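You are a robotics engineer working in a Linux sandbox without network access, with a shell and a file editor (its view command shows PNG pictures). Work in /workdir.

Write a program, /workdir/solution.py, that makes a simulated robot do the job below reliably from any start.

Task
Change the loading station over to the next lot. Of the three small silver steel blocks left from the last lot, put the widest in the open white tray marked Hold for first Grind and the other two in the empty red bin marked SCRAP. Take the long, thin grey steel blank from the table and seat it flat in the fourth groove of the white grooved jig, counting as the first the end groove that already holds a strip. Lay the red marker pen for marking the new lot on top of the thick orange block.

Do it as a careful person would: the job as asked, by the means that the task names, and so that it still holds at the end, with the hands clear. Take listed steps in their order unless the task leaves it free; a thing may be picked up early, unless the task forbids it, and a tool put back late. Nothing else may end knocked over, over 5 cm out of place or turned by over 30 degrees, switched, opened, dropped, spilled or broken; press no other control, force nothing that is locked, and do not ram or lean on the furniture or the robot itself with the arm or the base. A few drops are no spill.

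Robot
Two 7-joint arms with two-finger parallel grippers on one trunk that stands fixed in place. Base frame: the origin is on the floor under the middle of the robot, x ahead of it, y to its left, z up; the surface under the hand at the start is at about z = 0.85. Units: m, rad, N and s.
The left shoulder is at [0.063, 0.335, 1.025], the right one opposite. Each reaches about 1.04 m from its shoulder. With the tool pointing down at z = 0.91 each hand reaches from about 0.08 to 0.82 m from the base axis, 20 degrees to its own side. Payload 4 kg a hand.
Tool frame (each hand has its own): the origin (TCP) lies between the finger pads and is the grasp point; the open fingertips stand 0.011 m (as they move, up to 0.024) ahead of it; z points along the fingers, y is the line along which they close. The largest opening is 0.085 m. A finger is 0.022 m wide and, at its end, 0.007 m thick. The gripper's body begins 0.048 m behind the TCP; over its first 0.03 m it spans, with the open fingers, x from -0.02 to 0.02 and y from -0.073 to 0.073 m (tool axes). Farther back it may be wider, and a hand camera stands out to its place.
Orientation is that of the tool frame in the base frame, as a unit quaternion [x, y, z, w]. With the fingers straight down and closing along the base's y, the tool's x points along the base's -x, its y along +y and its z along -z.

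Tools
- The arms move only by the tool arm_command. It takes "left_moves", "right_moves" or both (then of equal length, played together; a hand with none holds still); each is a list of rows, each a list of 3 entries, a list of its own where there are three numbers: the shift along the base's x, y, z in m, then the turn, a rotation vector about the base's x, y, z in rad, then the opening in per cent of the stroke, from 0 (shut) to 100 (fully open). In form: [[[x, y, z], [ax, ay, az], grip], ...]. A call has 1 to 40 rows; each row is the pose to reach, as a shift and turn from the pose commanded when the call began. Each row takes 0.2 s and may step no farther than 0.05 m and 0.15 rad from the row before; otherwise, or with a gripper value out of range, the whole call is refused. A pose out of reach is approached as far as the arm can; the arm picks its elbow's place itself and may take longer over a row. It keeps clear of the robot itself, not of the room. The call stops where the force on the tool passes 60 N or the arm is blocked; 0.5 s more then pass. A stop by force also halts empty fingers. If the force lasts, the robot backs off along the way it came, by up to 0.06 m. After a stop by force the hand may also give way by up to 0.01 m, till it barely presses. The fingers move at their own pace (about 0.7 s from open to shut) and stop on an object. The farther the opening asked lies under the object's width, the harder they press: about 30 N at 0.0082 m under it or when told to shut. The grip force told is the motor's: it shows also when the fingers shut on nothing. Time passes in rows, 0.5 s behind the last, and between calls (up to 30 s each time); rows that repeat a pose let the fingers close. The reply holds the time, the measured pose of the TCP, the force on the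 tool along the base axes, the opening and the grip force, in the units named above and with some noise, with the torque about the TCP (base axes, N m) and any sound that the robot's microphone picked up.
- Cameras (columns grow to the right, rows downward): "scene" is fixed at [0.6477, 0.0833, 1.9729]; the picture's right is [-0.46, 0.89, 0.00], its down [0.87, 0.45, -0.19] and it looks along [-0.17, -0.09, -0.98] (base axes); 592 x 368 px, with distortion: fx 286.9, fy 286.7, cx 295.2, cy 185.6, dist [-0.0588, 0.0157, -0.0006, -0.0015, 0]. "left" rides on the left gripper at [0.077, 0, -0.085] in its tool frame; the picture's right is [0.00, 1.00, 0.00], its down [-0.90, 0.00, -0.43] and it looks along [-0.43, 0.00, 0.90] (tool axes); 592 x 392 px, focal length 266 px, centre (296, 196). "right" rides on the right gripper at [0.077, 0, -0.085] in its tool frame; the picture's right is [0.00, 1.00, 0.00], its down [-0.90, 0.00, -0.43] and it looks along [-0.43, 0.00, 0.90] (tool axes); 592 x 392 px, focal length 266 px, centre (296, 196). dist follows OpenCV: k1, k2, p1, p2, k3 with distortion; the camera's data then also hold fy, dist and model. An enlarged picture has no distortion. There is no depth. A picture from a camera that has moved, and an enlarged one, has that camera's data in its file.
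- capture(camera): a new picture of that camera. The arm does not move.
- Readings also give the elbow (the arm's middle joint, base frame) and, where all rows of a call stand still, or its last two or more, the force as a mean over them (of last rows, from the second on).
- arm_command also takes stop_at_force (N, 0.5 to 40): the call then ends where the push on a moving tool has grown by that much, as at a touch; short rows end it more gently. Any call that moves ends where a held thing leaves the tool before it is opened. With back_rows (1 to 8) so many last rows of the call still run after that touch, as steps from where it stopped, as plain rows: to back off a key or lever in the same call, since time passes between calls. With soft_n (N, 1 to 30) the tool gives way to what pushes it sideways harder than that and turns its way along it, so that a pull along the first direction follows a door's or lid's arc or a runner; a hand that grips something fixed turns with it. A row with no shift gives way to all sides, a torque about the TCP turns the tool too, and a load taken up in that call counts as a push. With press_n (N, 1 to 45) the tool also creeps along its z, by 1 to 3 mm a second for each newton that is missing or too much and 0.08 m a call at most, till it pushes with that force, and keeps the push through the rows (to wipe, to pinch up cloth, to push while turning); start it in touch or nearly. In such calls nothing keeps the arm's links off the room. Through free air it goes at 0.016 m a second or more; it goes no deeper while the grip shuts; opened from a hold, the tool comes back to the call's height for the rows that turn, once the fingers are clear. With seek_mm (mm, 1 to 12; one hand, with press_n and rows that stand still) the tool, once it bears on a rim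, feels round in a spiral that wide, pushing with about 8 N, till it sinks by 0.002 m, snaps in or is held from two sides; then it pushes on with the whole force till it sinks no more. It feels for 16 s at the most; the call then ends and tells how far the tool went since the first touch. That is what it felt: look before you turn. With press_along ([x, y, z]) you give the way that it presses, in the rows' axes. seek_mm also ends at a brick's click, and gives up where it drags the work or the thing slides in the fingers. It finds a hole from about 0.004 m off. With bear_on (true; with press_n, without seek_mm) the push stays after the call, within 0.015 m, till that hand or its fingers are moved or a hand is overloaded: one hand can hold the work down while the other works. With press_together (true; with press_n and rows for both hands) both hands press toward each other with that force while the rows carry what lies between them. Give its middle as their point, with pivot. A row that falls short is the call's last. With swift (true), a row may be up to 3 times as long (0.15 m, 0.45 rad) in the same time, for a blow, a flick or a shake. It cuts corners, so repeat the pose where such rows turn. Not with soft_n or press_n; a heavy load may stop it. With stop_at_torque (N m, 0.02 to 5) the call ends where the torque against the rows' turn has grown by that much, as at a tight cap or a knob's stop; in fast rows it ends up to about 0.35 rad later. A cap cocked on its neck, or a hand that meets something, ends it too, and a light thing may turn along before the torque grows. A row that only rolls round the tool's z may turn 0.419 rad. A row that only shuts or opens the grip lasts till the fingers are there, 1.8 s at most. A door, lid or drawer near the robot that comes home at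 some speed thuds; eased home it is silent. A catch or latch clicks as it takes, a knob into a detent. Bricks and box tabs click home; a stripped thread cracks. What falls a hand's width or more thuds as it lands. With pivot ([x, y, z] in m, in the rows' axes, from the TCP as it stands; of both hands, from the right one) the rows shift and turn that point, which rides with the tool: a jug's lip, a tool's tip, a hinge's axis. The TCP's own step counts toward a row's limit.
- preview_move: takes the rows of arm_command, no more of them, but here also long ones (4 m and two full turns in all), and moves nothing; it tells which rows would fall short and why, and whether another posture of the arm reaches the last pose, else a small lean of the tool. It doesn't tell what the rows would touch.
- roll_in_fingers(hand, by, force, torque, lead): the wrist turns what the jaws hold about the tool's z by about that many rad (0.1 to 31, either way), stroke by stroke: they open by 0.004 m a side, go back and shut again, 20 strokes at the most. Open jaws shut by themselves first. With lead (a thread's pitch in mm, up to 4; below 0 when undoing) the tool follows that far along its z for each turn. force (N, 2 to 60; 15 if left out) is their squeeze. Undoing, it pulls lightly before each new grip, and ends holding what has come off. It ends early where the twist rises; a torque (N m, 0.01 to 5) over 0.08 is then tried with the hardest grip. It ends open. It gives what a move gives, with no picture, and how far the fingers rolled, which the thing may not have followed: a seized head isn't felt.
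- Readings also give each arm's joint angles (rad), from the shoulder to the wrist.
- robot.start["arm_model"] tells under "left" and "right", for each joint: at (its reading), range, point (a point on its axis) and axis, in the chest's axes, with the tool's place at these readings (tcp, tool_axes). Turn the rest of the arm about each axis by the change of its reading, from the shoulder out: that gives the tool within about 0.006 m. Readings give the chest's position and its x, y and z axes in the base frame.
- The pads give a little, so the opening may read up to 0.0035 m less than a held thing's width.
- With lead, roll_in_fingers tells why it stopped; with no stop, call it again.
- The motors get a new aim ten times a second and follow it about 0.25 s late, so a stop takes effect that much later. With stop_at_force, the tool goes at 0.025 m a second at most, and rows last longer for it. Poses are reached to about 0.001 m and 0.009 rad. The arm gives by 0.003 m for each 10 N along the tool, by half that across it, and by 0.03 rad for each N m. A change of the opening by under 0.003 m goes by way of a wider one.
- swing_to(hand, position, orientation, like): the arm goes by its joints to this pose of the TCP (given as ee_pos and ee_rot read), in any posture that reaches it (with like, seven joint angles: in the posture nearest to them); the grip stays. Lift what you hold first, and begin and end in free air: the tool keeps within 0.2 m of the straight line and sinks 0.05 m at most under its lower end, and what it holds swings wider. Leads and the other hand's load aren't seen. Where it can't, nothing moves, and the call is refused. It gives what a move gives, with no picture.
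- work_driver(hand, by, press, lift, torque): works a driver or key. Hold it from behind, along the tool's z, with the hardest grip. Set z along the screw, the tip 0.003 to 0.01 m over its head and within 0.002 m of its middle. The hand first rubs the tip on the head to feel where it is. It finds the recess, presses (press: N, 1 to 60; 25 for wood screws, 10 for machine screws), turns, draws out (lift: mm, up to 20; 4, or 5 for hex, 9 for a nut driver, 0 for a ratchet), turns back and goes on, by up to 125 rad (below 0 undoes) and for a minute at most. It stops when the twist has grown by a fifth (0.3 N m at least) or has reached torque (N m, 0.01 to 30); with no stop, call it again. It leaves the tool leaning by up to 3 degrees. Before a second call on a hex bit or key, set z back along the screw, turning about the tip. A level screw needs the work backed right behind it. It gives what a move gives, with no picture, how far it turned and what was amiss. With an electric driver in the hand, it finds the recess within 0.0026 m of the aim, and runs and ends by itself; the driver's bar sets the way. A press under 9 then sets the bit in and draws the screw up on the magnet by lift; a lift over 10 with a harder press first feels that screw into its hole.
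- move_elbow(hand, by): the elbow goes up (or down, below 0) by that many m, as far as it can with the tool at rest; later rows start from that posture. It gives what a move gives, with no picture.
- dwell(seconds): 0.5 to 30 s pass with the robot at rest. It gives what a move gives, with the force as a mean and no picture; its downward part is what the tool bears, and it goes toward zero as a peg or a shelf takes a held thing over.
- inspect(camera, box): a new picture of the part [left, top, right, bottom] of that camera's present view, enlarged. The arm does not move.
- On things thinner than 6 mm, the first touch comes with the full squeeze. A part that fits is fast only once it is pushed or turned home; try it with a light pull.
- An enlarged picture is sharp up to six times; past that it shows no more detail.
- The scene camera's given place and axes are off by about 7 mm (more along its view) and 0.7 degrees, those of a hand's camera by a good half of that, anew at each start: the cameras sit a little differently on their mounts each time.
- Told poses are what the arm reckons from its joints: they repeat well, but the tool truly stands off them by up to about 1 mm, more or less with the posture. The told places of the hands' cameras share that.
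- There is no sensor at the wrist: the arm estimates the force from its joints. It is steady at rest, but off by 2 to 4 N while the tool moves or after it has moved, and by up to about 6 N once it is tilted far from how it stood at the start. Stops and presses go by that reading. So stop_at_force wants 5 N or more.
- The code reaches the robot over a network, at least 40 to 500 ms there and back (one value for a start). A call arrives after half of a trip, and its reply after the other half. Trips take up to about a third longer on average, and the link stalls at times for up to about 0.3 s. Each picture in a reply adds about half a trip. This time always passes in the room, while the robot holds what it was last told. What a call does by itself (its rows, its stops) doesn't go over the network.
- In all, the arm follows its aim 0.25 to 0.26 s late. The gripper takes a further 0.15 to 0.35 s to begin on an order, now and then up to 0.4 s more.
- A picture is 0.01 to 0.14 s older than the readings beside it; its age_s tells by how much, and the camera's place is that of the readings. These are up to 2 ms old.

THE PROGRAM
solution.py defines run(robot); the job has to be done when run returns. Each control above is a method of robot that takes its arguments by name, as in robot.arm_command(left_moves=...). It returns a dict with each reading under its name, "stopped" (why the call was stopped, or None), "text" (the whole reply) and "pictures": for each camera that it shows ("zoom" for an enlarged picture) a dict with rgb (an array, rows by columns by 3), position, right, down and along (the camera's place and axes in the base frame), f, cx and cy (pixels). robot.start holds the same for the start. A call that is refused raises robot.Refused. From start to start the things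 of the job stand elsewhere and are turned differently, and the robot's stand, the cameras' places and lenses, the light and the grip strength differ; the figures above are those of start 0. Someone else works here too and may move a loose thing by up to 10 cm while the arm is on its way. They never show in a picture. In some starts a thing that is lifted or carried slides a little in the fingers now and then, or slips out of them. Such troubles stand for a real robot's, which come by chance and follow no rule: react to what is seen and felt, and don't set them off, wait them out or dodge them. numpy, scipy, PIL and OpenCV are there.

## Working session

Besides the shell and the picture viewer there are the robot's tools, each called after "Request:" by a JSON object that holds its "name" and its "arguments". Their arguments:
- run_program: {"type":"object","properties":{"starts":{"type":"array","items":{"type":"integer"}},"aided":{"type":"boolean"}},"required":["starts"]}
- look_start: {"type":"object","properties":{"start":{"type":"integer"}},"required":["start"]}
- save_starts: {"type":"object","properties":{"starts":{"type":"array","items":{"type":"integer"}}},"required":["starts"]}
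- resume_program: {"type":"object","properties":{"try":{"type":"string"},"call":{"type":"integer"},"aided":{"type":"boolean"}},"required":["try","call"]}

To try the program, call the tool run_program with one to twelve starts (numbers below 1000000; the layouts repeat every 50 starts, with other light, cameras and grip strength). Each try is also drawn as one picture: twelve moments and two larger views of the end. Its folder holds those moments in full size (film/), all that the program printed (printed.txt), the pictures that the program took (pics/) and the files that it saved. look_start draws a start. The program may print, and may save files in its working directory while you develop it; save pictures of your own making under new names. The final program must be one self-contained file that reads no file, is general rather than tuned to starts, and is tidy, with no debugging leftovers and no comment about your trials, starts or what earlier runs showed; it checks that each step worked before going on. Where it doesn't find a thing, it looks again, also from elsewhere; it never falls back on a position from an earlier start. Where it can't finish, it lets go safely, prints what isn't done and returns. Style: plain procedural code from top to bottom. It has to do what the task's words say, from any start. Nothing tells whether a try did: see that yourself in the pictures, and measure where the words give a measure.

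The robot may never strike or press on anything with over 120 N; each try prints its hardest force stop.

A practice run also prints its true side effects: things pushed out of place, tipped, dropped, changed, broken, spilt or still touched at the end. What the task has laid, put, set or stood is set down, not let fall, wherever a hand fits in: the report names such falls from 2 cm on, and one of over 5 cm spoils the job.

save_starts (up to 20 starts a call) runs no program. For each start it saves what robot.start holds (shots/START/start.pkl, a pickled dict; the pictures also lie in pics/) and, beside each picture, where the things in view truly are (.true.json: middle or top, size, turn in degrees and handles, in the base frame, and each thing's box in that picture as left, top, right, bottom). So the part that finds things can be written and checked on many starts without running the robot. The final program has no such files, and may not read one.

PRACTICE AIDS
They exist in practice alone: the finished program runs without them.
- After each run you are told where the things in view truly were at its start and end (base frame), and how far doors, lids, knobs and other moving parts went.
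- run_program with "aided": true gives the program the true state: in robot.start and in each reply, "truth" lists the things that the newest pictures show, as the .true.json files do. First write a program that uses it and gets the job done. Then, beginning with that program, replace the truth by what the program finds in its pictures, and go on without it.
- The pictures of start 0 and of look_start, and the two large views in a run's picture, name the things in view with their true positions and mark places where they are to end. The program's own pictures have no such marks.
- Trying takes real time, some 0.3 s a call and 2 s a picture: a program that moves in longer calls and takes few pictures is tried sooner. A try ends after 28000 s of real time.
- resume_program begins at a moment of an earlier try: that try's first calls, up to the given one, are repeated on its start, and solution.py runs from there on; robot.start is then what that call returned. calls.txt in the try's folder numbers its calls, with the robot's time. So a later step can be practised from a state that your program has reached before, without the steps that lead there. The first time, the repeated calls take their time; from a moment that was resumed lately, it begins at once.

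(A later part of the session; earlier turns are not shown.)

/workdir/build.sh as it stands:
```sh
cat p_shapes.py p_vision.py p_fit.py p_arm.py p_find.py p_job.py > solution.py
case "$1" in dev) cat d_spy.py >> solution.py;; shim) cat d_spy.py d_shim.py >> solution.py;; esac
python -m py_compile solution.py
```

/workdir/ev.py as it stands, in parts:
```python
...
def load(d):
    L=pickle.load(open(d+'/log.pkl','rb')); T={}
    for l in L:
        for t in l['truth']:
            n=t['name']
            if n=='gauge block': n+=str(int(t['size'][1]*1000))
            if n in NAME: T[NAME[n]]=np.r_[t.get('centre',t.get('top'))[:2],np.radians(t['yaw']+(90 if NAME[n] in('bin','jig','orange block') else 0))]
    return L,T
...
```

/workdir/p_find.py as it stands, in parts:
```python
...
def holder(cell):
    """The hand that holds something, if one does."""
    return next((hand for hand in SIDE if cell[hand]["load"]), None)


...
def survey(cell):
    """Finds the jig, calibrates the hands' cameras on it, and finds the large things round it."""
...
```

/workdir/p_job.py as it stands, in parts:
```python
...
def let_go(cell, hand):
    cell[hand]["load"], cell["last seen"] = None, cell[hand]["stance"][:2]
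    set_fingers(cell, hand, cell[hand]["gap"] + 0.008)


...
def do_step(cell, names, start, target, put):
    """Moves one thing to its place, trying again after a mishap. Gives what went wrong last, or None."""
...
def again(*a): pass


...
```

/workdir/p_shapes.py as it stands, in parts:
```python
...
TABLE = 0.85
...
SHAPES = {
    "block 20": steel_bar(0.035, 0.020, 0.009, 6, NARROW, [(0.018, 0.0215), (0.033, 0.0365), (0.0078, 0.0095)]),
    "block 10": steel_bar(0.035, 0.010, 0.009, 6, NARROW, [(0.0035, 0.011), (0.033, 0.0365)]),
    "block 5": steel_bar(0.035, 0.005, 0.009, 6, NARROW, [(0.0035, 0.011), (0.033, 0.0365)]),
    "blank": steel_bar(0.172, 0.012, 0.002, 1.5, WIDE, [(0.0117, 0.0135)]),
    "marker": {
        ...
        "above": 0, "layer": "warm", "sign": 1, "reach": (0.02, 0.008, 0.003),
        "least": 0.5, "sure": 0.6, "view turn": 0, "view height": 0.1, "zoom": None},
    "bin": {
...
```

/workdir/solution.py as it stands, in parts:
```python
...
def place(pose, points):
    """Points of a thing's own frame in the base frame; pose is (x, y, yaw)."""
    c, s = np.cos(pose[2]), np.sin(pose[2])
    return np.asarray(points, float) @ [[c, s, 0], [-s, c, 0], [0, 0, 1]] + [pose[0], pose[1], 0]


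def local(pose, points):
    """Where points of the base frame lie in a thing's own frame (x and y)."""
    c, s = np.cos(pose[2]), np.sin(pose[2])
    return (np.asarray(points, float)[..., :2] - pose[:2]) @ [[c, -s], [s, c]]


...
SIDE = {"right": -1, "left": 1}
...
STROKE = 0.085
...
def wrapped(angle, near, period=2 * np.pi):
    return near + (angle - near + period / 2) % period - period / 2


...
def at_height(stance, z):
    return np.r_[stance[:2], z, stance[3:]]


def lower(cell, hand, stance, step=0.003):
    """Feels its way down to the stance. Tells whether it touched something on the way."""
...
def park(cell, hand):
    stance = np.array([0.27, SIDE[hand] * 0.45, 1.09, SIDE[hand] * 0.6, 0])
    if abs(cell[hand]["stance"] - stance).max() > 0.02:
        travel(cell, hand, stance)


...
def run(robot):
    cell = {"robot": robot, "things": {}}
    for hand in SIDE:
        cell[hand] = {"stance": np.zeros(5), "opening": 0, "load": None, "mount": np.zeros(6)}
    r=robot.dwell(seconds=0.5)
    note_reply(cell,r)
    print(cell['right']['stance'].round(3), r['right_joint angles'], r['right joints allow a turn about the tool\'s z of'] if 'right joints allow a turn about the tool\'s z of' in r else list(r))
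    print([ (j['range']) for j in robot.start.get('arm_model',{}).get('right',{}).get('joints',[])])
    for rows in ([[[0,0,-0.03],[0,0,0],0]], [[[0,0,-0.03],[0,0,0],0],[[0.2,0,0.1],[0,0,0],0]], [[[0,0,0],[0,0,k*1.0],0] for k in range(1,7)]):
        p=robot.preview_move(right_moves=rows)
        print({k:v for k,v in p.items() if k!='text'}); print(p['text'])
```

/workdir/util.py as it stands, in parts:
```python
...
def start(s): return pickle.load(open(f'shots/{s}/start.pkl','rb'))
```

```bash
cd /workdir && cat p_find.py p_job.py d_spy.py
```

```text
# ---------------------------------------------------------------- finding the things

# From where the table is searched, in the frame of the jig's first place.
LOOKOUTS = [(-0.12, -0.1), (-0.12, 0.14), (-0.12, 0.36), (0.06, 0.36), (0.06, 0.1), (0.08, -0.1), (0.22, 0.44)]
TABLE_EDGE = -0.24

# What a small thing can lie on, and how high that is.
SURFACES = {"table": TABLE, "jig": TABLE + 0.056, "orange block": TABLE + 0.05,
            "tray": TABLE + 0.0035, "bin": TABLE + 0.0035}


def own_parts(cell, hand):
    """The corners of the fingers and of the load, which the hand's camera sees."""
    stance, half, load = cell[hand]["stance"], cell[hand]["gap"] / 2, cell[hand]["load"]
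    tips = 1.8 * (2 * half) ** 2
    parts = [[(0.013, half - 0.002, half + 0.012, tips - 0.002), (0.015, half - 0.002, half + 0.02, tips + 0.04)],
             [(0.021, half, half + 0.03, tips + 0.034), (0.021, 0, 0.08, 0.09)]]
    bodies = [[(x, side * y, z) for width, inner, outer, z in part for x in (-width, width) for y in (inner, outer)]
              for part in parts for side in (-1, 1)]
    if load:
        bodies.append(load_points(load, 0.003, SHAPES[load["name"]]["level"]))
    return [stance[:3] + hand_turn(stance).apply(body) for body in bodies]


def box_corners(box):
    pose, length, width, top = box
    return place(pose, [(x, y, z) for x in (-length, length) for y in (-width, width) for z in (TABLE, top)])


def table_cover(cell):
    """The corners of the large things, whose edges must not be taken for a small thing's."""
    fixed = [box_corners(box) for box in boxes(cell, leave_out=cell["things"])]
    return fixed + [np.vstack([box_corners(box) for box in solids(name, pose)])
                    for name, pose in cell["things"].items() if name in LARGE]


def look(cell, hand, box=None):
    if box is None:
        picture = cell["robot"].capture(camera=hand)["pictures"][hand]
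    else:
        picture = cell["robot"].inspect(camera=hand, box=box)["pictures"]["zoom"]
    return masked(make_view(picture, cell[hand]["mount"]), own_parts(cell, hand))


def holder(cell):
    """The hand that holds something, if one does."""
    return next((hand for hand in SIDE if cell[hand]["load"]), None)


def hands_by_distance(point):
    return sorted(SIDE, key=lambda hand: -SIDE[hand] * point[1])


def go_over(cell, hands, point, height, yaws):
    """Takes the first of the hands that can to where its camera looks at the point, and tells which."""
    for hand in [holder(cell)] if holder(cell) else hands:
        away = outward(hand, point)
        options = [(np.r_[point + (height + more) * np.r_[-np.sin(tilt) * away, np.cos(tilt)], yaw + turn, tilt * away],
                    cost + 0.03 * abs(tilt) + 0.04 * abs(turn) + 0.3 * more)
                   for yaw, cost in yaws for turn in (0, -0.25, 0.25, -0.5, 0.5)
                   for tilt in (0, 0.15, -0.15, 0.3, -0.3, 0.45) for more in (0, 0.05)]
        opening = cell[hand]["opening"] if cell[hand]["load"] else STROKE
        stance = best_stance(cell, hand, options, hand_points(opening, cell[hand]["load"]), 0.012)
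        if stance is not None:
            use(cell, hand)
            cell[hand]["opening"] = opening
            travel(cell, hand, stance)
            return hand
    return None


def lies_within(cell, surface, pose, margin=0.0):
    if surface == "table":
        return local(cell["station"], pose)[0] > TABLE_EDGE
    boxes_of_it = solids("jig" if surface == "jig" else "orange block", cell["things"][surface])
    half = np.array(boxes_of_it[0][1:3] if surface == "jig" else np.divide(SHAPES[surface]["size"][:2], 2))
    return (abs(local(boxes_of_it[0][0], pose)) < half - margin).all()


def was_there(cell, name, pose):
    """How much a place on the jig looked like the thing before the job began."""
    view, jig = cell["bare jig"]
    before = np.r_[place(jig, [*local(cell["things"]["jig"], pose), 0])[:2], pose[2] - cell["things"]["jig"][2] + jig[2]]
    return fit_bar(view, [name], before, SURFACES["jig"], 0.003)[0]


def seen_near(cell, view, names, centre, half, surface):
    """The things of the names' kind that a view shows on a surface, the surest first, as (score, name, pose).

    Small things that are surely there are noted as being in the hands' way."""
    if names[0] in LARGE:
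        return detect(view, names, centre, half)
    if surface == "table":
        view = masked(view, table_cover(cell))
    matches = detect(view, BLOCKS if names[0] in BLOCKS else names, centre, half, SURFACES[surface],
                     30 if surface == "jig" else 8)
    matches = [match for match in matches if lies_within(cell, surface, match[2])]
    if surface == "jig" and names[0] in STEEL:
        matches = best_apart([(score * (1 - was_there(cell, name, pose) / score).clip(0) ** 0.5, name, pose)
                              for score, name, pose in matches if score > 0.1], 0, 8)
    for score, name, pose in matches[::-1]:
        if surface == "table" and score > SHAPES[name]["sure"]:
            cell["things"][name] = pose
    return matches


def look_closely(cell, hands, names, match, surface, side=0.0):
    """Looks at a match from just above, and follows it till it is squarely in view. Gives it anew, or None."""
    _, name, pose = match
    shape = SHAPES[name]
    for _ in range(3):
        yaw = wrapped(pose[2] + shape["view turn"], side, np.pi)
        hand = go_over(cell, hands, np.r_[pose[:2], SURFACES[surface] + shape["size"][2]], shape["view height"],
                       [(yaw, 0), (yaw + np.pi, 0.008)])
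        if hand is None:
            return None
        matches = seen_near(cell, look(cell, hand, shape["zoom"]), names, pose, (0.13, 0.13), surface)
        matches = [match for match in matches if match[1] in names and match[0] > shape["least"]]
        if not matches:
            return None
        match = max(matches, key=lambda match: match[0] - 3 * min(np.linalg.norm(match[2][:2] - pose[:2]), 0.04))
        if np.linalg.norm(match[2][:2] - pose[:2]) < 0.025 and abs(wrapped(match[2][2] - pose[2], 0, np.pi)) < 0.3:
            return match
        pose = match[2]
    return None


def confirm(cell, hands, names, match, surface):
    """Makes sure of a match from close by, and from the other side too where it is faint."""
    match = look_closely(cell, hands, names, match, surface)
    if match is None or match[0] > SHAPES[match[1]]["sure"]:
        return match
    second = look_closely(cell, hands, names, match, surface, np.pi)
    if second is None or second[0] > SHAPES[match[1]]["sure"]:
        return second
    same = np.linalg.norm(second[2][:2] - match[2][:2]) < 0.005
    return max(match, second, key=lambda match: match[0]) if same else None


def near_any(pose, places, distance):
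    return sum(np.linalg.norm(pose[:2] - other[:2]) < distance for other in places)


def find(cell, hands, names, near, surfaces=("table",), not_at=()):
    """Searches for one of the named things, from where it should be outward. Gives name, pose and surface."""
    spots = [near[:2]] + sorted((place(cell["station"], [x, y, 0])[:2] for x, y in LOOKOUTS),
                                key=lambda spot: np.linalg.norm(spot - near[:2]))
    for yaw in (0, np.pi):
        tried = list(not_at)
        for spot in spots:
            hand = go_over(cell, hands_by_distance(spot), np.r_[spot, TABLE], 0.18, [(yaw, 0)])
            if hand is None:
                continue
            view = look(cell, hand)
            if "marker" not in names:
                seen_near(cell, view, ["marker"], spot, (0.2, 0.25), "table")
            sights = [(match, surface) for surface in surfaces
                      for match in seen_near(cell, view, names, spot, (0.2, 0.25), surface)
                      if match[0] > 0.8 * SHAPES[match[1]]["least"] and not near_any(match[2], tried, 0.015)]
            sights.sort(key=lambda sight: -sight[0][0] * (1 if sight[0][1] in names else 0.4))
            for match, surface in sights[:3]:
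                tried.append(match[2])
                match = confirm(cell, hands, names, match, surface)
                if match and not near_any(match[2], not_at, 0.015):
                    return match[1], match[2], surface
        surfaces = SURFACES if names[0] not in LARGE else surfaces
    raise LookupError(f"found no {names[0].split()[0] if names[0] in BLOCKS else names[0]}")


def locate(cell, hands, name, guess):
    """Brings the pose of one of the large things up to date."""
    match = confirm(cell, hands, [name], (0, name, guess), "table")
    cell["things"][name] = match[2] if match else find(cell, hands, [name], guess)[1]


def calibrate_hand(cell, hand):
    """Shows the jig to a hand's camera from two sides, and so finds how it sits on its mount."""
    views, poses = [], []
    for turn, shift in ((0, -0.04), (np.pi, 0.02)):
        point = place(cell["things"]["jig"], [0, shift, SURFACES["jig"]])
        if not go_over(cell, [hand], point, 0.12, [(wrapped(cell["things"]["jig"][2], 0, np.pi) + turn, 0)]):
            return False
        views.append(look(cell, hand))
        fits = [calibrate(views[-1:], [pose]) for _, _, pose in search(views[-1], ["jig"], point, (0.15, 0.15), count=3)]
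        if not fits:
            return False
        poses.append(max(fits, key=lambda fit: fit[2])[1])
    mount, jig, share = calibrate(views, poses)
    if share < 0.7:
        return False
    cell[hand]["mount"], cell["things"]["jig"], cell["bare jig"] = mount, jig, (mounted(views[0], mount), jig)
    return True


def wide_views(cell):
    """Views of the table from high up: first from where the hands are, then from other places."""
    for hand in SIDE:
        yield look(cell, hand)
    for x, y in ((0.36, -0.15), (0.45, -0.3), (0.3, 0.05), (0.45, 0.05)):
        move(cell, "left", np.array([0.3, 0.6, 1.1, 1.5, 0, 0]))
        move(cell, "right", np.array([x, y, 1.1, -0.6, 0, 0]))
        yield look(cell, "right")


def survey(cell):
    """Finds the jig, calibrates the hands' cameras on it, and finds the large things round it."""
    for view in wide_views(cell):
        fits = [calibrate([view], [pose]) for _, _, pose in search(view, ["jig"], (0.45, -0.1), (0.25, 0.4), count=3)]
        _, jig, share = max(fits, key=lambda fit: fit[2], default=(None, None, 0))
        if share > 0.5:
            cell["station"] = cell["things"]["jig"] = jig
            if all(calibrate_hand(cell, hand) or calibrate_hand(cell, hand) for hand in SIDE):
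                break
    else:
        raise LookupError("found no jig")
    cell["station"] = cell["things"]["jig"]
    for name, x, y in (("orange block", 0.02, 0.18), ("tray", 0.28, 0.42), ("bin", 0.17, -0.07)):
        guess = np.r_[place(cell["station"], [x, y, 0])[:2], cell["station"][2] - SHAPES[name]["view turn"]]
        locate(cell, hands_by_distance(guess), name, guess)


# ---------------------------------------------------------------- picking up and setting down
# A load's pose is that of the thing in the level frame of the stance that holds it.

CORNER = 0.011          # half the width of a fingertip
PINCH_LEAN = -0.3       # flat fingertips ride over a thin strip; their corners hold it
GROOVE_FLOOR = TABLE + 0.051


def relative(frame, pose):
    return np.r_[local(frame, pose), wrapped(pose[2] - frame[2], 0, np.pi)]


def plan_grasp(cell, hand, name, pose, surface):
    """A stance from which the fingers can close on the thing, their opening, and how it will then lie in them."""
    (length, width, _), base = SHAPES[name]["size"], SURFACES[surface]
    ways = [(0, length, width, 0.016, 0.006), (0, length, width, 0.008, 0.002)]
    leans, shifts, rise, middle = (0, 0.2, -0.2), (0, 0.006, -0.006), 0.002, 0
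    if name in BLOCKS:
        ways.insert(1, (np.pi / 2, width, length, 0.012, 0.003))
    elif name == "blank":
        leans, shifts, rise, middle = (PINCH_LEAN,), (0, -0.02, 0.02, -0.04), 0, -0.003
    else:
        shifts = (0, 0.015, -0.015, 0.03, -0.03)
    itself = [other for other, at in cell["things"].items() if other not in LARGE and near_any(at, [pose], 0.012)]
    below = [surface] if surface in ("jig", "orange block") else []
    for turn, extent, span, play, least in ways:
        options = [(np.r_[place([*pose[:2], yaw], [middle + shift, 0, 0])[:2], base + rise + CORNER * abs(np.sin(lean)),
                          yaw, lean * heading(yaw)], 0.8 * abs(shift) + 0.04 * abs(lean))
                   for yaw in pose[2] + turn + np.array([0, np.pi]) for shift in shifts for lean in leans]
        stance = best_stance(cell, hand, options, hand_points(span + play), least, [name, *itself, *below])
        if stance is not None:
            load = {"name": name, "span": span, "extent": extent, "hang": stance[2] - base,
                    "pose": np.r_[local(stance[[0, 1, 3]], pose)[0], 0, 0], "lean": stance[4:] @ heading(stance[3])}
            return stance, span + play, load
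    return None


def marker_shift(view, pose, base):
    """How far along its axis the marker lies from the pose, going by its red ends; None if it is not there."""
    along = np.arange(-0.1, 0.1005, 0.001)
    warm = colour_along(view, "warm", place(pose, np.c_[along, 0 * along, 0 * along + base + 0.017]))
    fits = [(np.mean([warm[(along > shift + start) & (along < shift + end)].mean() * sign
                      for start, end, sign in ((0.025, 0.04, 1), (0.004, 0.017, -1), (-0.056, -0.04, -1))]), shift)
            for shift in np.arange(-0.03, 0.0305, 0.001)]
    best = max(fits)[0]
    return np.median([shift for fit, shift in fits if fit > best - 0.01]) if best > 0.2 else None


def pick_up(cell, hands, name, pose, surface):
    for hand in hands:
        plan = plan_grasp(cell, hand, name, pose, surface)
        if plan:
            break
    else:
        raise RuntimeError("neither hand can get at it")
    stance, opening, load = plan
    use(cell, hand)
    cell[hand]["opening"] = opening
    travel(cell, hand, at_height(stance, stance[2] + 0.028))
    set_fingers(cell, hand, opening)
    move(cell, hand, at_height(stance, stance[2] + 0.028))
    thin = name == "blank"
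    touched = lower(cell, hand, at_height(stance, stance[2] - 0.006 * thin), 0.002)
    if touched and cell[hand]["stance"][2] > stance[2] + (0.0015 if thin else 0.004):
        raise RuntimeError("a finger came down on something")
    if name == "marker":
        shift = marker_shift(look(cell, hand), pose, SURFACES[surface])
        if shift is None or abs(shift) > 0.012:
            raise RuntimeError("it is not between the fingers")
    if thin:
        play(cell, hand, [at_height(stance, cell[hand]["stance"][2] - 0.0012)])
    set_fingers(cell, hand, load["span"] - 0.0055 if thin else 0)
    gap = cell[hand]["gap"]
    if not any(low < gap < high for low, high in SHAPES[name]["gaps"]):
        raise RuntimeError("the fingers did not close on it")
    cell[hand]["load"] = {**load, "least gap": gap - 0.003}
    cell["things"] = {other: at for other, at in cell["things"].items()
                      if other in LARGE or not (other == name or near_any(at, [pose], 0.012))}
    move(cell, hand, at_height(stance, stance[2] + 0.025), step=0.008)


def carrying_stance(load, pose, base):
    """The stance at which the load lies level at the pose."""
    yaw = pose[2] - load["pose"][2]
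    return np.r_[place([*pose[:2], yaw], [*-load["pose"][:2], 0])[:2], base + load["hang"],
                 yaw, load["lean"] * heading(yaw)]


def set_down(cell, hand, stance, clear, slack):
    """Lowers the load from the clear height till it rests, lets go and draws back."""
    travel(cell, hand, at_height(stance, clear))
    move(cell, hand, at_height(stance, clear))
    touched = clear > stance[2] + 0.015 and lower(cell, hand, at_height(stance, stance[2] + 0.01), 0.005)
    touched = touched or lower(cell, hand, at_height(stance, stance[2] - 0.008), 0.0015)
    if not touched or cell[hand]["stance"][2] > stance[2] + slack:
        raise RuntimeError("it did not come to rest where it should")
    let_go(cell, hand)
    move(cell, hand, at_height(stance, stance[2] + 0.02), step=0.008)
    move(cell, hand, at_height(stance, max(clear, stance[2] + 0.04)))


def let_go(cell, hand):
    cell[hand]["load"], cell["last seen"] = None, cell[hand]["stance"][:2]
    set_fingers(cell, hand, cell[hand]["gap"] + 0.008)


def put_aside(cell, hand):
    """Lays the load on a free part of the table that both hands reach."""
    load = cell[hand]["load"]
    poses = [np.r_[place(cell["station"], [x, y, 0])[:2], cell["station"][2] + turn] for x in (-0.185, -0.155, -0.09)
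             for y in np.arange(-0.1, 0.42, 0.03) for turn in (np.pi / 2, -np.pi / 2)]
    options = [(carrying_stance(load, pose, TABLE), 0.05 * abs(pose[1])) for pose in poses]
    stance = best_stance(cell, hand, options, hand_points(0.05, load), 0.005)
    if stance is None:
        raise RuntimeError("there is no room on the table")
    set_down(cell, hand, stance, stance[2] + 0.03, 0.015)


def put_in(cell, hand, target):
    """Sets the load down on the floor of the bin or the tray. Tells whether it is there."""
    load, pose = cell[hand]["load"], cell["things"][target]
    away, options = outward(hand, pose), []
    for x in np.arange(-0.06, 0.07, 0.02):
        for y in (0, -0.008, 0.008) if target == "bin" else (0, -0.02, 0.02, -0.04, 0.04):
            point = place(pose, [x, y, 0])[:2]
            if not near_any(point, cell["put"], 0.035):
                options += [(np.r_[point, SURFACES[target] + load["hang"], yaw, tilt * away],
                             0.02 * np.linalg.norm(tilt * away - load["lean"] * heading(yaw)) + 0.05 * np.hypot(x, y))
                            for yaw in pose[2] + np.arange(4) * np.pi / 2 for tilt in (0, 0.12, -0.12, 0.24, 0.36)]
    stance = best_stance(cell, hand, options, hand_points(cell[hand]["gap"] + 0.008, {**load, "hang": 0}), 0.004)
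    if stance is None:
        put_aside(cell, hand)
        return False
    set_down(cell, hand, stance, TABLE + SHAPES[target]["size"][2] + 0.025, 0.018)
    locate(cell, [hand], target, pose)
    return lies_within(cell, target, cell["last seen"], 0.015)


def refit_jig(cell, view):
    jig, share = fit(view, "jig", cell["things"]["jig"])
    if share < 0.55:
        raise RuntimeError("the jig is not where it was")
    cell["things"]["jig"] = jig


def blank_is_seated(cell, hands):
    """Looks whether the blank lies within the fourth groove, clear of its ends and sides."""
    jig = cell["things"]["jig"]
    yaw = wrapped(jig[2], 0, np.pi)
    hand = go_over(cell, hands, np.r_[jig[:2], GROOVE_FLOOR], 0.1, [(yaw, 0), (yaw + np.pi, 0.002)])
    view = look(cell, hand, SHAPES["blank"]["zoom"])
    refit_jig(cell, view)
    jig = cell["things"]["jig"]
    _, _, pose = fit_bar(view, ["blank"], jig, GROOVE_FLOOR, 0.015)
    x, y, turn = abs(relative(jig, pose))
    bridges = colour_along(view, "plain", place(jig, [(along, 0, GROOVE_FLOOR + 0.002) for along in (-0.004, 0, 0.004)]))
    return bridges.min() > 0.5 and x < 0.0026 and y + 0.086 * turn < 0.003


def seat_blank(cell, hand, target):
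    """Sets the blank into the fourth groove. Tells whether it lies in it."""
    load = cell[hand]["load"]
    options = [(carrying_stance(load, cell["things"]["jig"] + [0, 0, turn], GROOVE_FLOOR), 0) for turn in (0, np.pi)]
    stance = best_stance(cell, hand, options, hand_points(0.02, load), 0, ["jig", "orange block"])
    if stance is None:
        put_aside(cell, hand)
        return False

    # Over the plain ridge beside the groove, one picture shows how the blank lies in the fingers, and the jig.
    travel(cell, hand, stance + np.r_[place([0, 0, stance[3]], [0.03, PITCH / 2, 0.03]), 0, 0, 0])
    view, frame = look(cell, hand), cell[hand]["stance"][[0, 1, 3]]
    refit_jig(cell, view)
    score, _, pose = fit_bar(view, ["blank"], np.r_[place(frame, [*load["pose"][:2], 0])[:2], frame[2]],
                             cell[hand]["stance"][2] - load["hang"], 0.02)
    load["pose"] = relative(frame, pose)
    if score < 0.1 or abs(load["pose"][1]) > 0.003:
        put_aside(cell, hand)
        return False

    for rise in (0.02, 0.012):
        jig = cell["things"]["jig"]
        stance = carrying_stance(load, np.r_[jig[:2], wrapped(jig[2], stance[3], np.pi)], GROOVE_FLOOR)
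        move(cell, hand, at_height(stance, stance[2] + rise), step=0.01)
        if rise > 0.015:
            refit_jig(cell, look(cell, hand))
    set_down(cell, hand, stance, stance[2] + 0.012, 0.009)
    return blank_is_seated(cell, [hand])


def marker_is_laid(cell, hands):
    """Looks whether the marker lies well within the top of the orange block."""
    pose = cell["things"]["orange block"]
    match = confirm(cell, hands, ["marker"], (0, "marker", pose), "orange block")
    return match is not None and lies_within(cell, "orange block", match[2], 0.012)


def lay_on(cell, hand, target):
    """Lays the marker along the top of the orange block, beside its screws. Tells whether it stays there."""
    load, pose, top = cell[hand]["load"], cell["things"][target], SURFACES[target]
    view = look(cell, hand)

    def screws(side):
        points = place(pose, [(x + dx, side * 0.01 + dy, top + 0.002) for x in (-0.06, 0.06)
                              for dx in (-0.003, 0, 0.003) for dy in (-0.003, 0, 0.003)])
        shown = in_view(view, project(view, points), 1)
        return (1 - colour_along(view, "warm", points)[shown]).mean() if shown.sum() > 4 else 0.3

    centre = place(pose, [0, 0.011 * min((-1, 1), key=screws), 0])[:2]
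    options = [(carrying_stance(load, np.r_[centre, pose[2] + turn], top), 0) for turn in (0, np.pi)]
    stance = best_stance(cell, hand, options, hand_points(0.028, load), 0.002, [target])
    if stance is None:
        put_aside(cell, hand)
        return False
    set_down(cell, hand, stance, stance[2] + 0.025, 0.012)
    cell["robot"].dwell(seconds=2)
    locate(cell, [hand], target, pose)
    return marker_is_laid(cell, [hand])


# ---------------------------------------------------------------- the job

# What is moved, where the search for it begins (from the jig), where it goes and how it is put there.
STEPS = [("put the widest block in the tray", ["block 20"], (0.06, 0.36), "tray", put_in),
         ("put the second block in the bin", ["block 10", "block 5"], (-0.16, -0.04), "bin", put_in),
         ("put the third block in the bin", ["block 10", "block 5"], (-0.16, -0.04), "bin", put_in),
         ("seat the blank in the fourth groove", ["blank"], (-0.14, 0.28), "jig", seat_blank),
         ("lay the marker on the orange block", ["marker"], (-0.1, 0.33), "orange block", lay_on)]


def back_off(cell):
    """After a mishap, frees empty fingers, raises a hand that is low and straightens a twisted arm."""
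    for hand in SIDE:
        try:
            if not cell[hand]["load"] and cell[hand]["opening"] < cell[hand]["gap"] - 0.002:
                set_fingers(cell, hand, cell[hand]["gap"] + 0.008)
            stance = cell[hand]["stance"]
            if stance[2] < TABLE + 0.13:
                move(cell, hand, at_height(stance, stance[2] + 0.02), step=0.01)
            if twisted(cell, hand):
                park(cell, hand)
        except (RuntimeError, cell["robot"].Refused):
            continue


def do_step(cell, names, start, target, put):
    """Moves one thing to its place, trying again after a mishap. Gives what went wrong last, or None."""
    cell["last seen"] = place(cell["station"], [*start, 0])[:2]
    hands = ["left", "right"] if target in ("tray", "orange block") else ["right", "left"]
    surfaces, missed, trouble = ["table"], [], None
    for _ in range(10):
        try:
            if not holder(cell):
                not_at = cell["put"] + [pose for pose in missed if near_any(pose, missed, 0.01) > 2]
                name, pose, surface = find(cell, hands, names, cell["last seen"], surfaces, not_at)
                cell["last seen"] = pose[:2]
                if surface == target and (name in BLOCKS or (blank_is_seated if name == "blank" else marker_is_laid)(cell, hands)):
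                    cell["put"].append(pose)
                    return None
                missed.append(pose)
                pick_up(cell, hands, name, pose, surface)
            hand, surfaces = holder(cell), SURFACES
            locate(cell, [hand], target, cell["things"][target])
            if put(cell, hand, target):
                cell["put"].append(cell["last seen"])
                return None
            trouble = "it did not get to its place"
        except (RuntimeError, cell["robot"].Refused) as error:
            trouble = str(error)
            back_off(cell)
        except LookupError as error:
            return str(error)
        again(names, trouble)
    return trouble


def again(*a): pass


def run(robot):
    cell = {"robot": robot, "things": {}, "put": []}
    for hand in SIDE:
        cell[hand] = {"opening": STROKE, "load": None, "mount": np.zeros(6), "short of": []}
    note_reply(cell, robot.start)
    survey(cell)
    for words, names, start, target, put in STEPS:
        trouble = do_step(cell, names, start, target, put)
        if trouble:
            print(f"Not done: {words} ({trouble}).")
            if holder(cell):
                put_aside(cell, holder(cell))
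    for hand in SIDE:
        park(cell, hand)


import pickle, sys, time
NAME={'steel blank':'blank','marker pen':'marker','stop block':'orange block','scrap bin':'bin','parts tray':'tray','fourth jig groove':'jig'}
LOG=[]; OUT=open('say.txt','w'); J={}; TRUE={}
def say(*a): print(*a,file=OUT,flush=True)
def truths(truth):
    T={}
    for t in truth or []:
        if t['name']=='fourth jig groove': J['jig']=np.array(t['top'][:2])
    for t in truth or []:
        n=NAME.get(t['name'])
        if t['name']=='gauge block': n='block %d'%({49:5,54:10,64:20}.get(int(round(sum(t['size'])*1000)),0))
        if n=='tray' and 'jig' in J and np.linalg.norm(np.array(t['centre'][:2])-J['jig']-[0.27,0.42])>0.16: continue
        if n: T[n]=np.r_[t.get('centre',t.get('top'))[:2],np.radians(t['yaw']+(90 if n in('bin','jig','orange block') else 0)),t.get('foot_top_z',[0,0]),t.get('tilt',0)]
    return T
class Spy:
    def __init__(s,r): s.r=r; s.start=r.start; s.Refused=r.Refused; s.n=0
    def arm_command(s,**k):
        r=s.r.arm_command(**k); h='left' if 'left_moves' in k else 'right'; s.n+=1
        extra=[l[:60] for l in r['text'].split('\n') if not l.startswith(('left','right','chest','clock','truth'))]
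        say(f"#{s.n} {r['clock']} {h[0]} {sys._getframe(2).f_code.co_name}/{sys._getframe(3).f_code.co_name} {len(k[h+'_moves'])}r g{k[h+'_moves'][-1][2]:.0f}",r[h+'_ee_pos'],'F',r[h+'_contact_force'],'gap',r[h+'_finger_gap'],r[h+'_gripper_force'],extra or '')
        return r
    def dwell(s,**k): s.n+=1; return s.r.dwell(**k)
    def shot(s,r,cam,key):
        s.n+=1; f=sys._getframe(3); cell=J['cell']
        name=f.f_code.co_name+':'+str(f.f_locals.get('names',f.f_locals.get('target','')))
        T=truths(r.get('truth'))
        for n,p in T.items():
            if n in TRUE and np.linalg.norm(p[:2]-TRUE[n][:2])>0.004 and p[3]<0.8505 and TRUE[n][3]<0.8505: say('   MOVED',n,TRUE[n][:3].round(3),p[:3].round(3))
        TRUE.update(T)
        LOG.append(dict(name=name,cam=cam,pic=r['pictures'][key],true={n:p.copy() for n,p in TRUE.items()},shown=list(T),things={n:p.copy() for n,p in cell['things'].items()},
            hand={k:(v.copy() if hasattr(v,'copy') else v) for k,v in cell[cam].items()} if cam in cell else None))
        say(f'#{s.n} PIC {len(LOG)-1} {cam} {name}')
        return r
    def capture(s,**k): return s.shot(s.r.capture(**k),k['camera'],k['camera'])
    def inspect(s,**k): return s.shot(s.r.inspect(**k),k['camera'],'zoom')
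_run,_note=run,note_reply
def note_reply(cell,reply): J['cell']=cell; _note(cell,reply)
def run(robot):
    TRUE.update(truths(robot.start.get('truth')))
    LOG.extend(dict(name='start',cam=c,pic=p,true=dict(TRUE),shown=list(TRUE),things={},hand=None) for c,p in robot.start['pictures'].items())
    try: _run(Spy(robot))
    finally: pickle.dump(LOG,open('log.pkl','wb'))
```

```bash
cd /workdir && python - <<'EOF'
import re
s=open('p_job.py').read()
a=s.index('        again(names, trouble)\n')
s=s[:a]+'''    return trouble


def free_hand(cell, hand):
    """Gets rid of what the hand still holds: on a free part of the table, or else on what lies below it."""
    try:
        put_aside(cell, hand)
    except (RuntimeError, cell["robot"].Refused):
        if cell[hand]["load"]:
            cell[hand]["load"]["least gap"] = 0
            lower(cell, hand, at_height(cell[hand]["stance"], TABLE - 0.005), 0.004)
            let_go(cell, hand)
        back_off(cell)


def run(robot):
    cell = {"robot": robot, "things": {}, "put": []}
    for hand in SIDE:
        cell[hand] = {"opening": STROKE, "load": None, "mount": np.zeros(6), "short of": []}
    note_reply(cell, robot.start)
    steps_left = list(STEPS)
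    try:
        survey(cell)
        while steps_left:
            words, *step = steps_left[0]
            trouble = do_step(cell, *step)
            if trouble:
                print(f"Not done: {words} ({trouble}).")
            steps_left.pop(0)
            if holder(cell):
                free_hand(cell, holder(cell))
        for hand in SIDE:
            park(cell, hand)
    except (LookupError, RuntimeError, robot.Refused) as error:
        back_off(cell)
        for words, *_ in steps_left:
            print(f"Not done: {words} ({error}).")
'''
open('p_job.py','w').write(s)

s=open('p_shapes.py').read()
s=s.replace('''"least": 0.5, "sure": 0.6, "view turn": 0, "view height": 0.1, "zoom": None},''','''"least": 0.5, "sure": 0.6, "view turn": np.pi / 2, "view height": 0.11, "zoom": None},''')
open('p_shapes.py','w').write(s)
s=open('p_find.py').read()
s=s.replace('''    for name, x, y in (("orange block", 0.02, 0.18), ("tray", 0.28, 0.42), ("bin", 0.17, -0.07)):
        guess = np.r_[place(cell["station"], [x, y, 0])[:2], cell["station"][2] - SHAPES[name]["view turn"]]
''','''    for name, x, y, turn in NEIGHBOURS:
        guess = np.r_[place(cell["station"], [x, y, 0])[:2], cell["station"][2] + turn]
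''')
s=s.replace('''TABLE_EDGE = -0.24
''','''TABLE_EDGE = -0.24

# Where the search for the large things begins, in the same frame.
NEIGHBOURS = [("bin", 0.17, -0.07, np.pi / 2), ("orange block", 0.02, 0.18, 0), ("tray", 0.28, 0.42, np.pi / 2)]
''')
open('p_find.py','w').write(s)
EOF
cat > d_spy.py <<'EOF'


import pickle, sys, time
NAME={'steel blank':'blank','marker pen':'marker','stop block':'orange block','scrap bin':'bin','parts tray':'tray','fourth jig groove':'jig'}
LOG=[]; OUT=open('say.txt','w'); J={}; TRUE={}
def say(*a): print(*a,file=OUT,flush=True)
def truths(truth):
    T={}
    for t in truth or []:
        if t['name']=='fourth jig groove': J['jig']=np.array(t['top'][:2])
    for t in truth or []:
        n=NAME.get(t['name'])
        if t['name']=='gauge block': n='block %d'%({49:5,54:10,64:20}.get(int(round(sum(t['size'])*1000)),0))
        if n=='tray' and 'jig' in J and np.linalg.norm(np.array(t['centre'][:2])-J['jig']-[0.27,0.42])>0.16: continue
        if n: T[n]=np.r_[t.get('centre',t.get('top'))[:2],np.radians(t['yaw']+(90 if n in('bin','jig','orange block') else 0)),t.get('foot_top_z',[0,0]),t.get('tilt',0)]
    return T
def err(n,p):
    if n not in TRUE: return ''
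    d=local(TRUE[n],p)*1000
    return f'err {d[0]:.1f},{d[1]:.1f}mm {np.degrees(wrapped(p[2]-TRUE[n][2],0,np.pi)):.1f}deg'
class Spy:
    def __init__(s,r): s.r=r; s.start=r.start; s.Refused=r.Refused; s.n=0
    def tell(s,r,h,what):
        s.n+=1
        extra=[l[:70] for l in r['text'].split('\n') if not l.startswith(('left','right','chest','clock','truth'))]
        say(f"#{s.n} {r['clock']} {h[0]} {what}",r[h+'_ee_pos'],'F',r[h+'_contact_force'],'gap',r[h+'_finger_gap'],r[h+'_gripper_force'],'j',np.round(r[h+'_joint angles'],1).tolist(),extra or '')
        return r
    def arm_command(s,**k):
        h='left' if 'left_moves' in k else 'right'
        return s.tell(s.r.arm_command(**k),h,f"{sys._getframe(2).f_code.co_name}/{sys._getframe(3).f_code.co_name}/{sys._getframe(4).f_code.co_name} {len(k[h+'_moves'])}r g{k[h+'_moves'][-1][2]:.0f}")
    def swing_to(s,**k): return s.tell(s.r.swing_to(**k),k['hand'],'SWING')
    def dwell(s,**k): s.n+=1; return s.r.dwell(**k)
    def shot(s,r,cam,key):
        s.n+=1; f=sys._getframe(3); cell=J['cell']
        name=f.f_code.co_name+':'+str(f.f_locals.get('names',f.f_locals.get('target','')))
        T=truths(r.get('truth'))
        for n,p in T.items():
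            if n in TRUE and np.linalg.norm(p[:2]-TRUE[n][:2])>0.004 and p[3]<0.8505 and TRUE[n][3]<0.8505: say('   MOVED',n,TRUE[n][:3].round(3),p[:3].round(3))
        TRUE.update(T)
        LOG.append(dict(name=name,cam=cam,pic=r['pictures'][key],true={n:p.copy() for n,p in TRUE.items()},shown=list(T),things={n:p.copy() for n,p in cell['things'].items()},station=cell.get('station'),
            hand={k:(v.copy() if hasattr(v,'copy') else v) for k,v in cell[cam].items()} if cam in cell else None))
        say(f'#{s.n} PIC {len(LOG)-1} {cam} {name}')
        return r
    def capture(s,**k): return s.shot(s.r.capture(**k),k['camera'],k['camera'])
    def inspect(s,**k): return s.shot(s.r.inspect(**k),k['camera'],'zoom')
_run,_note,_seen,_back,_refit,_cal=run,note_reply,seen_near,back_off,refit_jig,calibrate_hand
def note_reply(cell,reply): J['cell']=cell; _note(cell,reply)
def seen_near(cell,view,names,centre,half,surface):
    t=time.process_time(); m=_seen(cell,view,names,centre,half,surface)
    say(f'   seen {names} on {surface} {time.process_time()-t:.1f}s:',' | '.join(f'{s:.2f} {n} {p.round(3).tolist()} {err(n,p)}' for s,n,p in m[:3]))
    return m
def back_off(cell): say('   TROUBLE',repr(sys.exc_info()[1])); _back(cell)
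def refit_jig(cell,view,*a): 
    r=_refit(cell,view,*a); say('   jig',err('jig',cell['things']['jig'])); return r
def calibrate_hand(cell,hand):
    r=_cal(cell,hand); say('   CAL',hand,r,(cell[hand]['mount']*1000).round(1),err('jig',cell['things']['jig'])); return r
def telling(f):
    def g(*a,**k):
        r=f(*a,**k); say('   RESULT' if r or f.__name__=='put_aside' else '   TROUBLE RESULT',f.__name__,r); return r
    return g
STEPS=[(*s[:-1],telling(s[-1])) for s in STEPS]
put_aside=telling(put_aside)
def run(robot):
    TRUE.update(truths(robot.start.get('truth')))
    LOG.extend(dict(name='start',cam=c,pic=p,true=dict(TRUE),shown=list(TRUE),things={},hand=None) for c,p in robot.start['pictures'].items())
    try: _run(Spy(robot))
    finally: pickle.dump(LOG,open('log.pkl','wb'))
EOF
./build.sh dev && grep -n "yaw\b" -c solution.py; python - <<'EOF'
import pickle,glob,numpy as np
for d in sorted(glob.glob('/workdir/runs/018_start*'))[:4]:
    L=pickle.load(open(d+'/log.pkl','rb'))
    T=L[-1]['true']
    T0=L[3]['true']
    print(d,{k:np.round(np.degrees(v[2]),0) for k,v in T0.items() if k in('jig','bin','tray','orange block')})
EOF
```

```text
32
/workdir/runs/018_start10 {'bin': np.float64(90.0), 'tray': np.float64(-90.0), 'jig': np.float64(0.0), 'orange block': np.float64(0.0)}
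/workdir/runs/018_start11 {'bin': np.float64(90.0), 'tray': np.float64(117.0), 'jig': np.float64(0.0), 'orange block': np.float64(0.0)}
/workdir/runs/018_start13 {'bin': np.float64(90.0), 'tray': np.float64(8.0), 'jig': np.float64(0.0), 'orange block': np.float64(0.0)}
/workdir/runs/018_start14 {'bin': np.float64(258.0), 'tray': np.float64(-94.0), 'jig': np.float64(0.0), 'orange block': np.float64(0.0)}
```

Request:
{"name": "run_program", "arguments": {"starts": [2,5], "aided": true}}

```text
start 2: the program ran to its end; ended at 1845 s after 438 calls; force stops 0; side effects: blank was dropped, not set down; picture: runs/020_start2/film.png
truly, at the start (base frame, m): gauge block middle [0.359, -0.234, 0.854], turned -107.0 degrees; scrap bin middle [0.71, -0.261, 0.907], turned 0.0 degrees; gauge block middle [0.338, -0.331, 0.854], turned 77.0 degrees; gauge block middle [0.589, 0.216, 0.854], turned 150.0 degrees; parts tray middle [0.824, 0.232, 0.876], turned -90.0 degrees; steel blank middle [0.338, 0.003, 0.851], turned -78.0 degrees; fourth jig groove top [0.536, -0.186, 0.9], turned -90.0 degrees; marker pen middle [0.457, 0.156, 0.859], turned -47.0 degrees; stop block middle [0.574, 0.015, 0.875], turned -92.0 degrees; ground strip middle [0.536, -0.08, 0.902], turned 0.0 degrees; loading jig middle [0.536, -0.206, 0.878], turned -90.0 degrees
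truly, at the end (base frame, m): gauge block middle [0.708, -0.262, 0.858], turned 0.0 degrees; scrap bin middle [0.71, -0.261, 0.907], turned 0.0 degrees; gauge block middle [0.71, -0.303, 0.858], turned -180.0 degrees; gauge block middle [0.828, 0.233, 0.858], turned -179.0 degrees; parts tray middle [0.824, 0.232, 0.876], turned -90.0 degrees; steel blank middle [0.353, 0.015, 0.851], turned 90.0 degrees; fourth jig groove top [0.536, -0.186, 0.9], turned -90.0 degrees; marker pen middle [0.576, 0.028, 0.909], turned 178.0 degrees; stop block middle [0.574, 0.015, 0.875], turned -92.0 degrees; plastic spacer middle [0.456, -0.534, 0.862], turned -95.0 degrees; plastic spacer middle [0.457, -0.534, 0.86], turned -91.0 degrees; plastic guide middle [0.47, -0.595, 0.86], turned -92.0 degrees; plastic spacer middle [0.466, -0.542, 0.86], turned -91.0 degrees; plastic spacer middle [0.46, -0.519, 0.86], turned -91.0 degrees; plastic spacer middle [0.465, -0.527, 0.86], turned -91.0 degrees; plastic spacer middle [0.457, -0.511, 0.86], turned -91.0 degrees
truly, parts that move: line two start button slides from 0 (shut) to 4 (open) mm: -0 at the start, -0 to -0 on the way, -0 at the end; line two direction switch turns from -45 (shut) to 45 (open) degrees: 0 at the start, 0 to 0 on the way, 0 at the end
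Not done: seat the blank in the fourth groove (found no blank).

start 5: the program ran to its end; ended at 366 s after 139 calls; force stops 0; side effects: blank was dropped, not set down; picture: runs/020_start5/film.png
truly, at the start (base frame, m): gauge block middle [0.281, -0.099, 0.854], turned -143.0 degrees; scrap bin middle [0.675, -0.194, 0.907], turned 175.0 degrees; gauge block middle [0.276, -0.268, 0.854], turned 17.0 degrees; gauge block middle [0.537, 0.214, 0.854], turned 145.0 degrees; parts tray middle [0.733, 0.266, 0.876], turned -113.0 degrees; steel blank middle [0.379, 0.271, 0.851], turned 60.0 degrees; fourth jig groove top [0.486, -0.136, 0.9], turned -90.0 degrees; marker pen middle [0.34, 0.16, 0.859], turned 0.0 degrees; stop block middle [0.509, 0.041, 0.875], turned -90.0 degrees; loading jig middle [0.486, -0.156, 0.878], turned -90.0 degrees; ground strip middle [0.486, -0.03, 0.902], turned 0.0 degrees; plastic guide middle [0.42, -0.443, 0.86], turned -91.0 degrees; plastic spacer middle [0.407, -0.461, 0.86], turned -91.0 degrees; plastic spacer middle [0.418, -0.469, 0.862], turned -95.0 degrees; plastic spacer middle [0.41, -0.469, 0.86], turned -91.0 degrees
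truly, at the end (base frame, m): gauge block middle [0.666, -0.192, 0.858], turned -4.0 degrees; scrap bin middle [0.675, -0.194, 0.907], turned 175.0 degrees; gauge block middle [0.671, -0.152, 0.858], turned 176.0 degrees; gauge block middle [0.706, 0.255, 0.858], turned 157.0 degrees; parts tray middle [0.733, 0.266, 0.876], turned -113.0 degrees; steel blank middle [0.491, -0.136, 0.907], turned 165.0 degrees; fourth jig groove top [0.486, -0.136, 0.9], turned -90.0 degrees; marker pen middle [0.508, 0.05, 0.909], turned 0.0 degrees; stop block middle [0.509, 0.041, 0.875], turned -90.0 degrees; acrylic frame middle [0.418, -0.612, 0.854], turned -92.0 degrees; plastic guide middle [0.42, -0.545, 0.86], turned -92.0 degrees; microfibre cloth middle [0.441, 0.619, 0.853], its own corners [[0.267, 0.78, 0.853], [0.282, 0.456, 0.854], [0.605, 0.465, 0.853], [0.59, 0.788, 0.855]], 100% lying open; plastic spacer middle [0.406, -0.484, 0.862], turned -95.0 degrees; plastic spacer middle [0.407, -0.484, 0.86], turned -91.0 degrees; plastic spacer middle [0.416, -0.492, 0.86], turned -91.0 degrees; plastic spacer middle [0.415, -0.477, 0.86], turned -91.0 degrees
truly, parts that move: line two start button slides from 0 (shut) to 4 (open) mm: -0 at the start, -0 to -0 on the way, -0 at the end; line two direction switch turns from -45 (shut) to 45 (open) degrees: 0 at the start, 0 to 0 on the way, 0 at the end
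```

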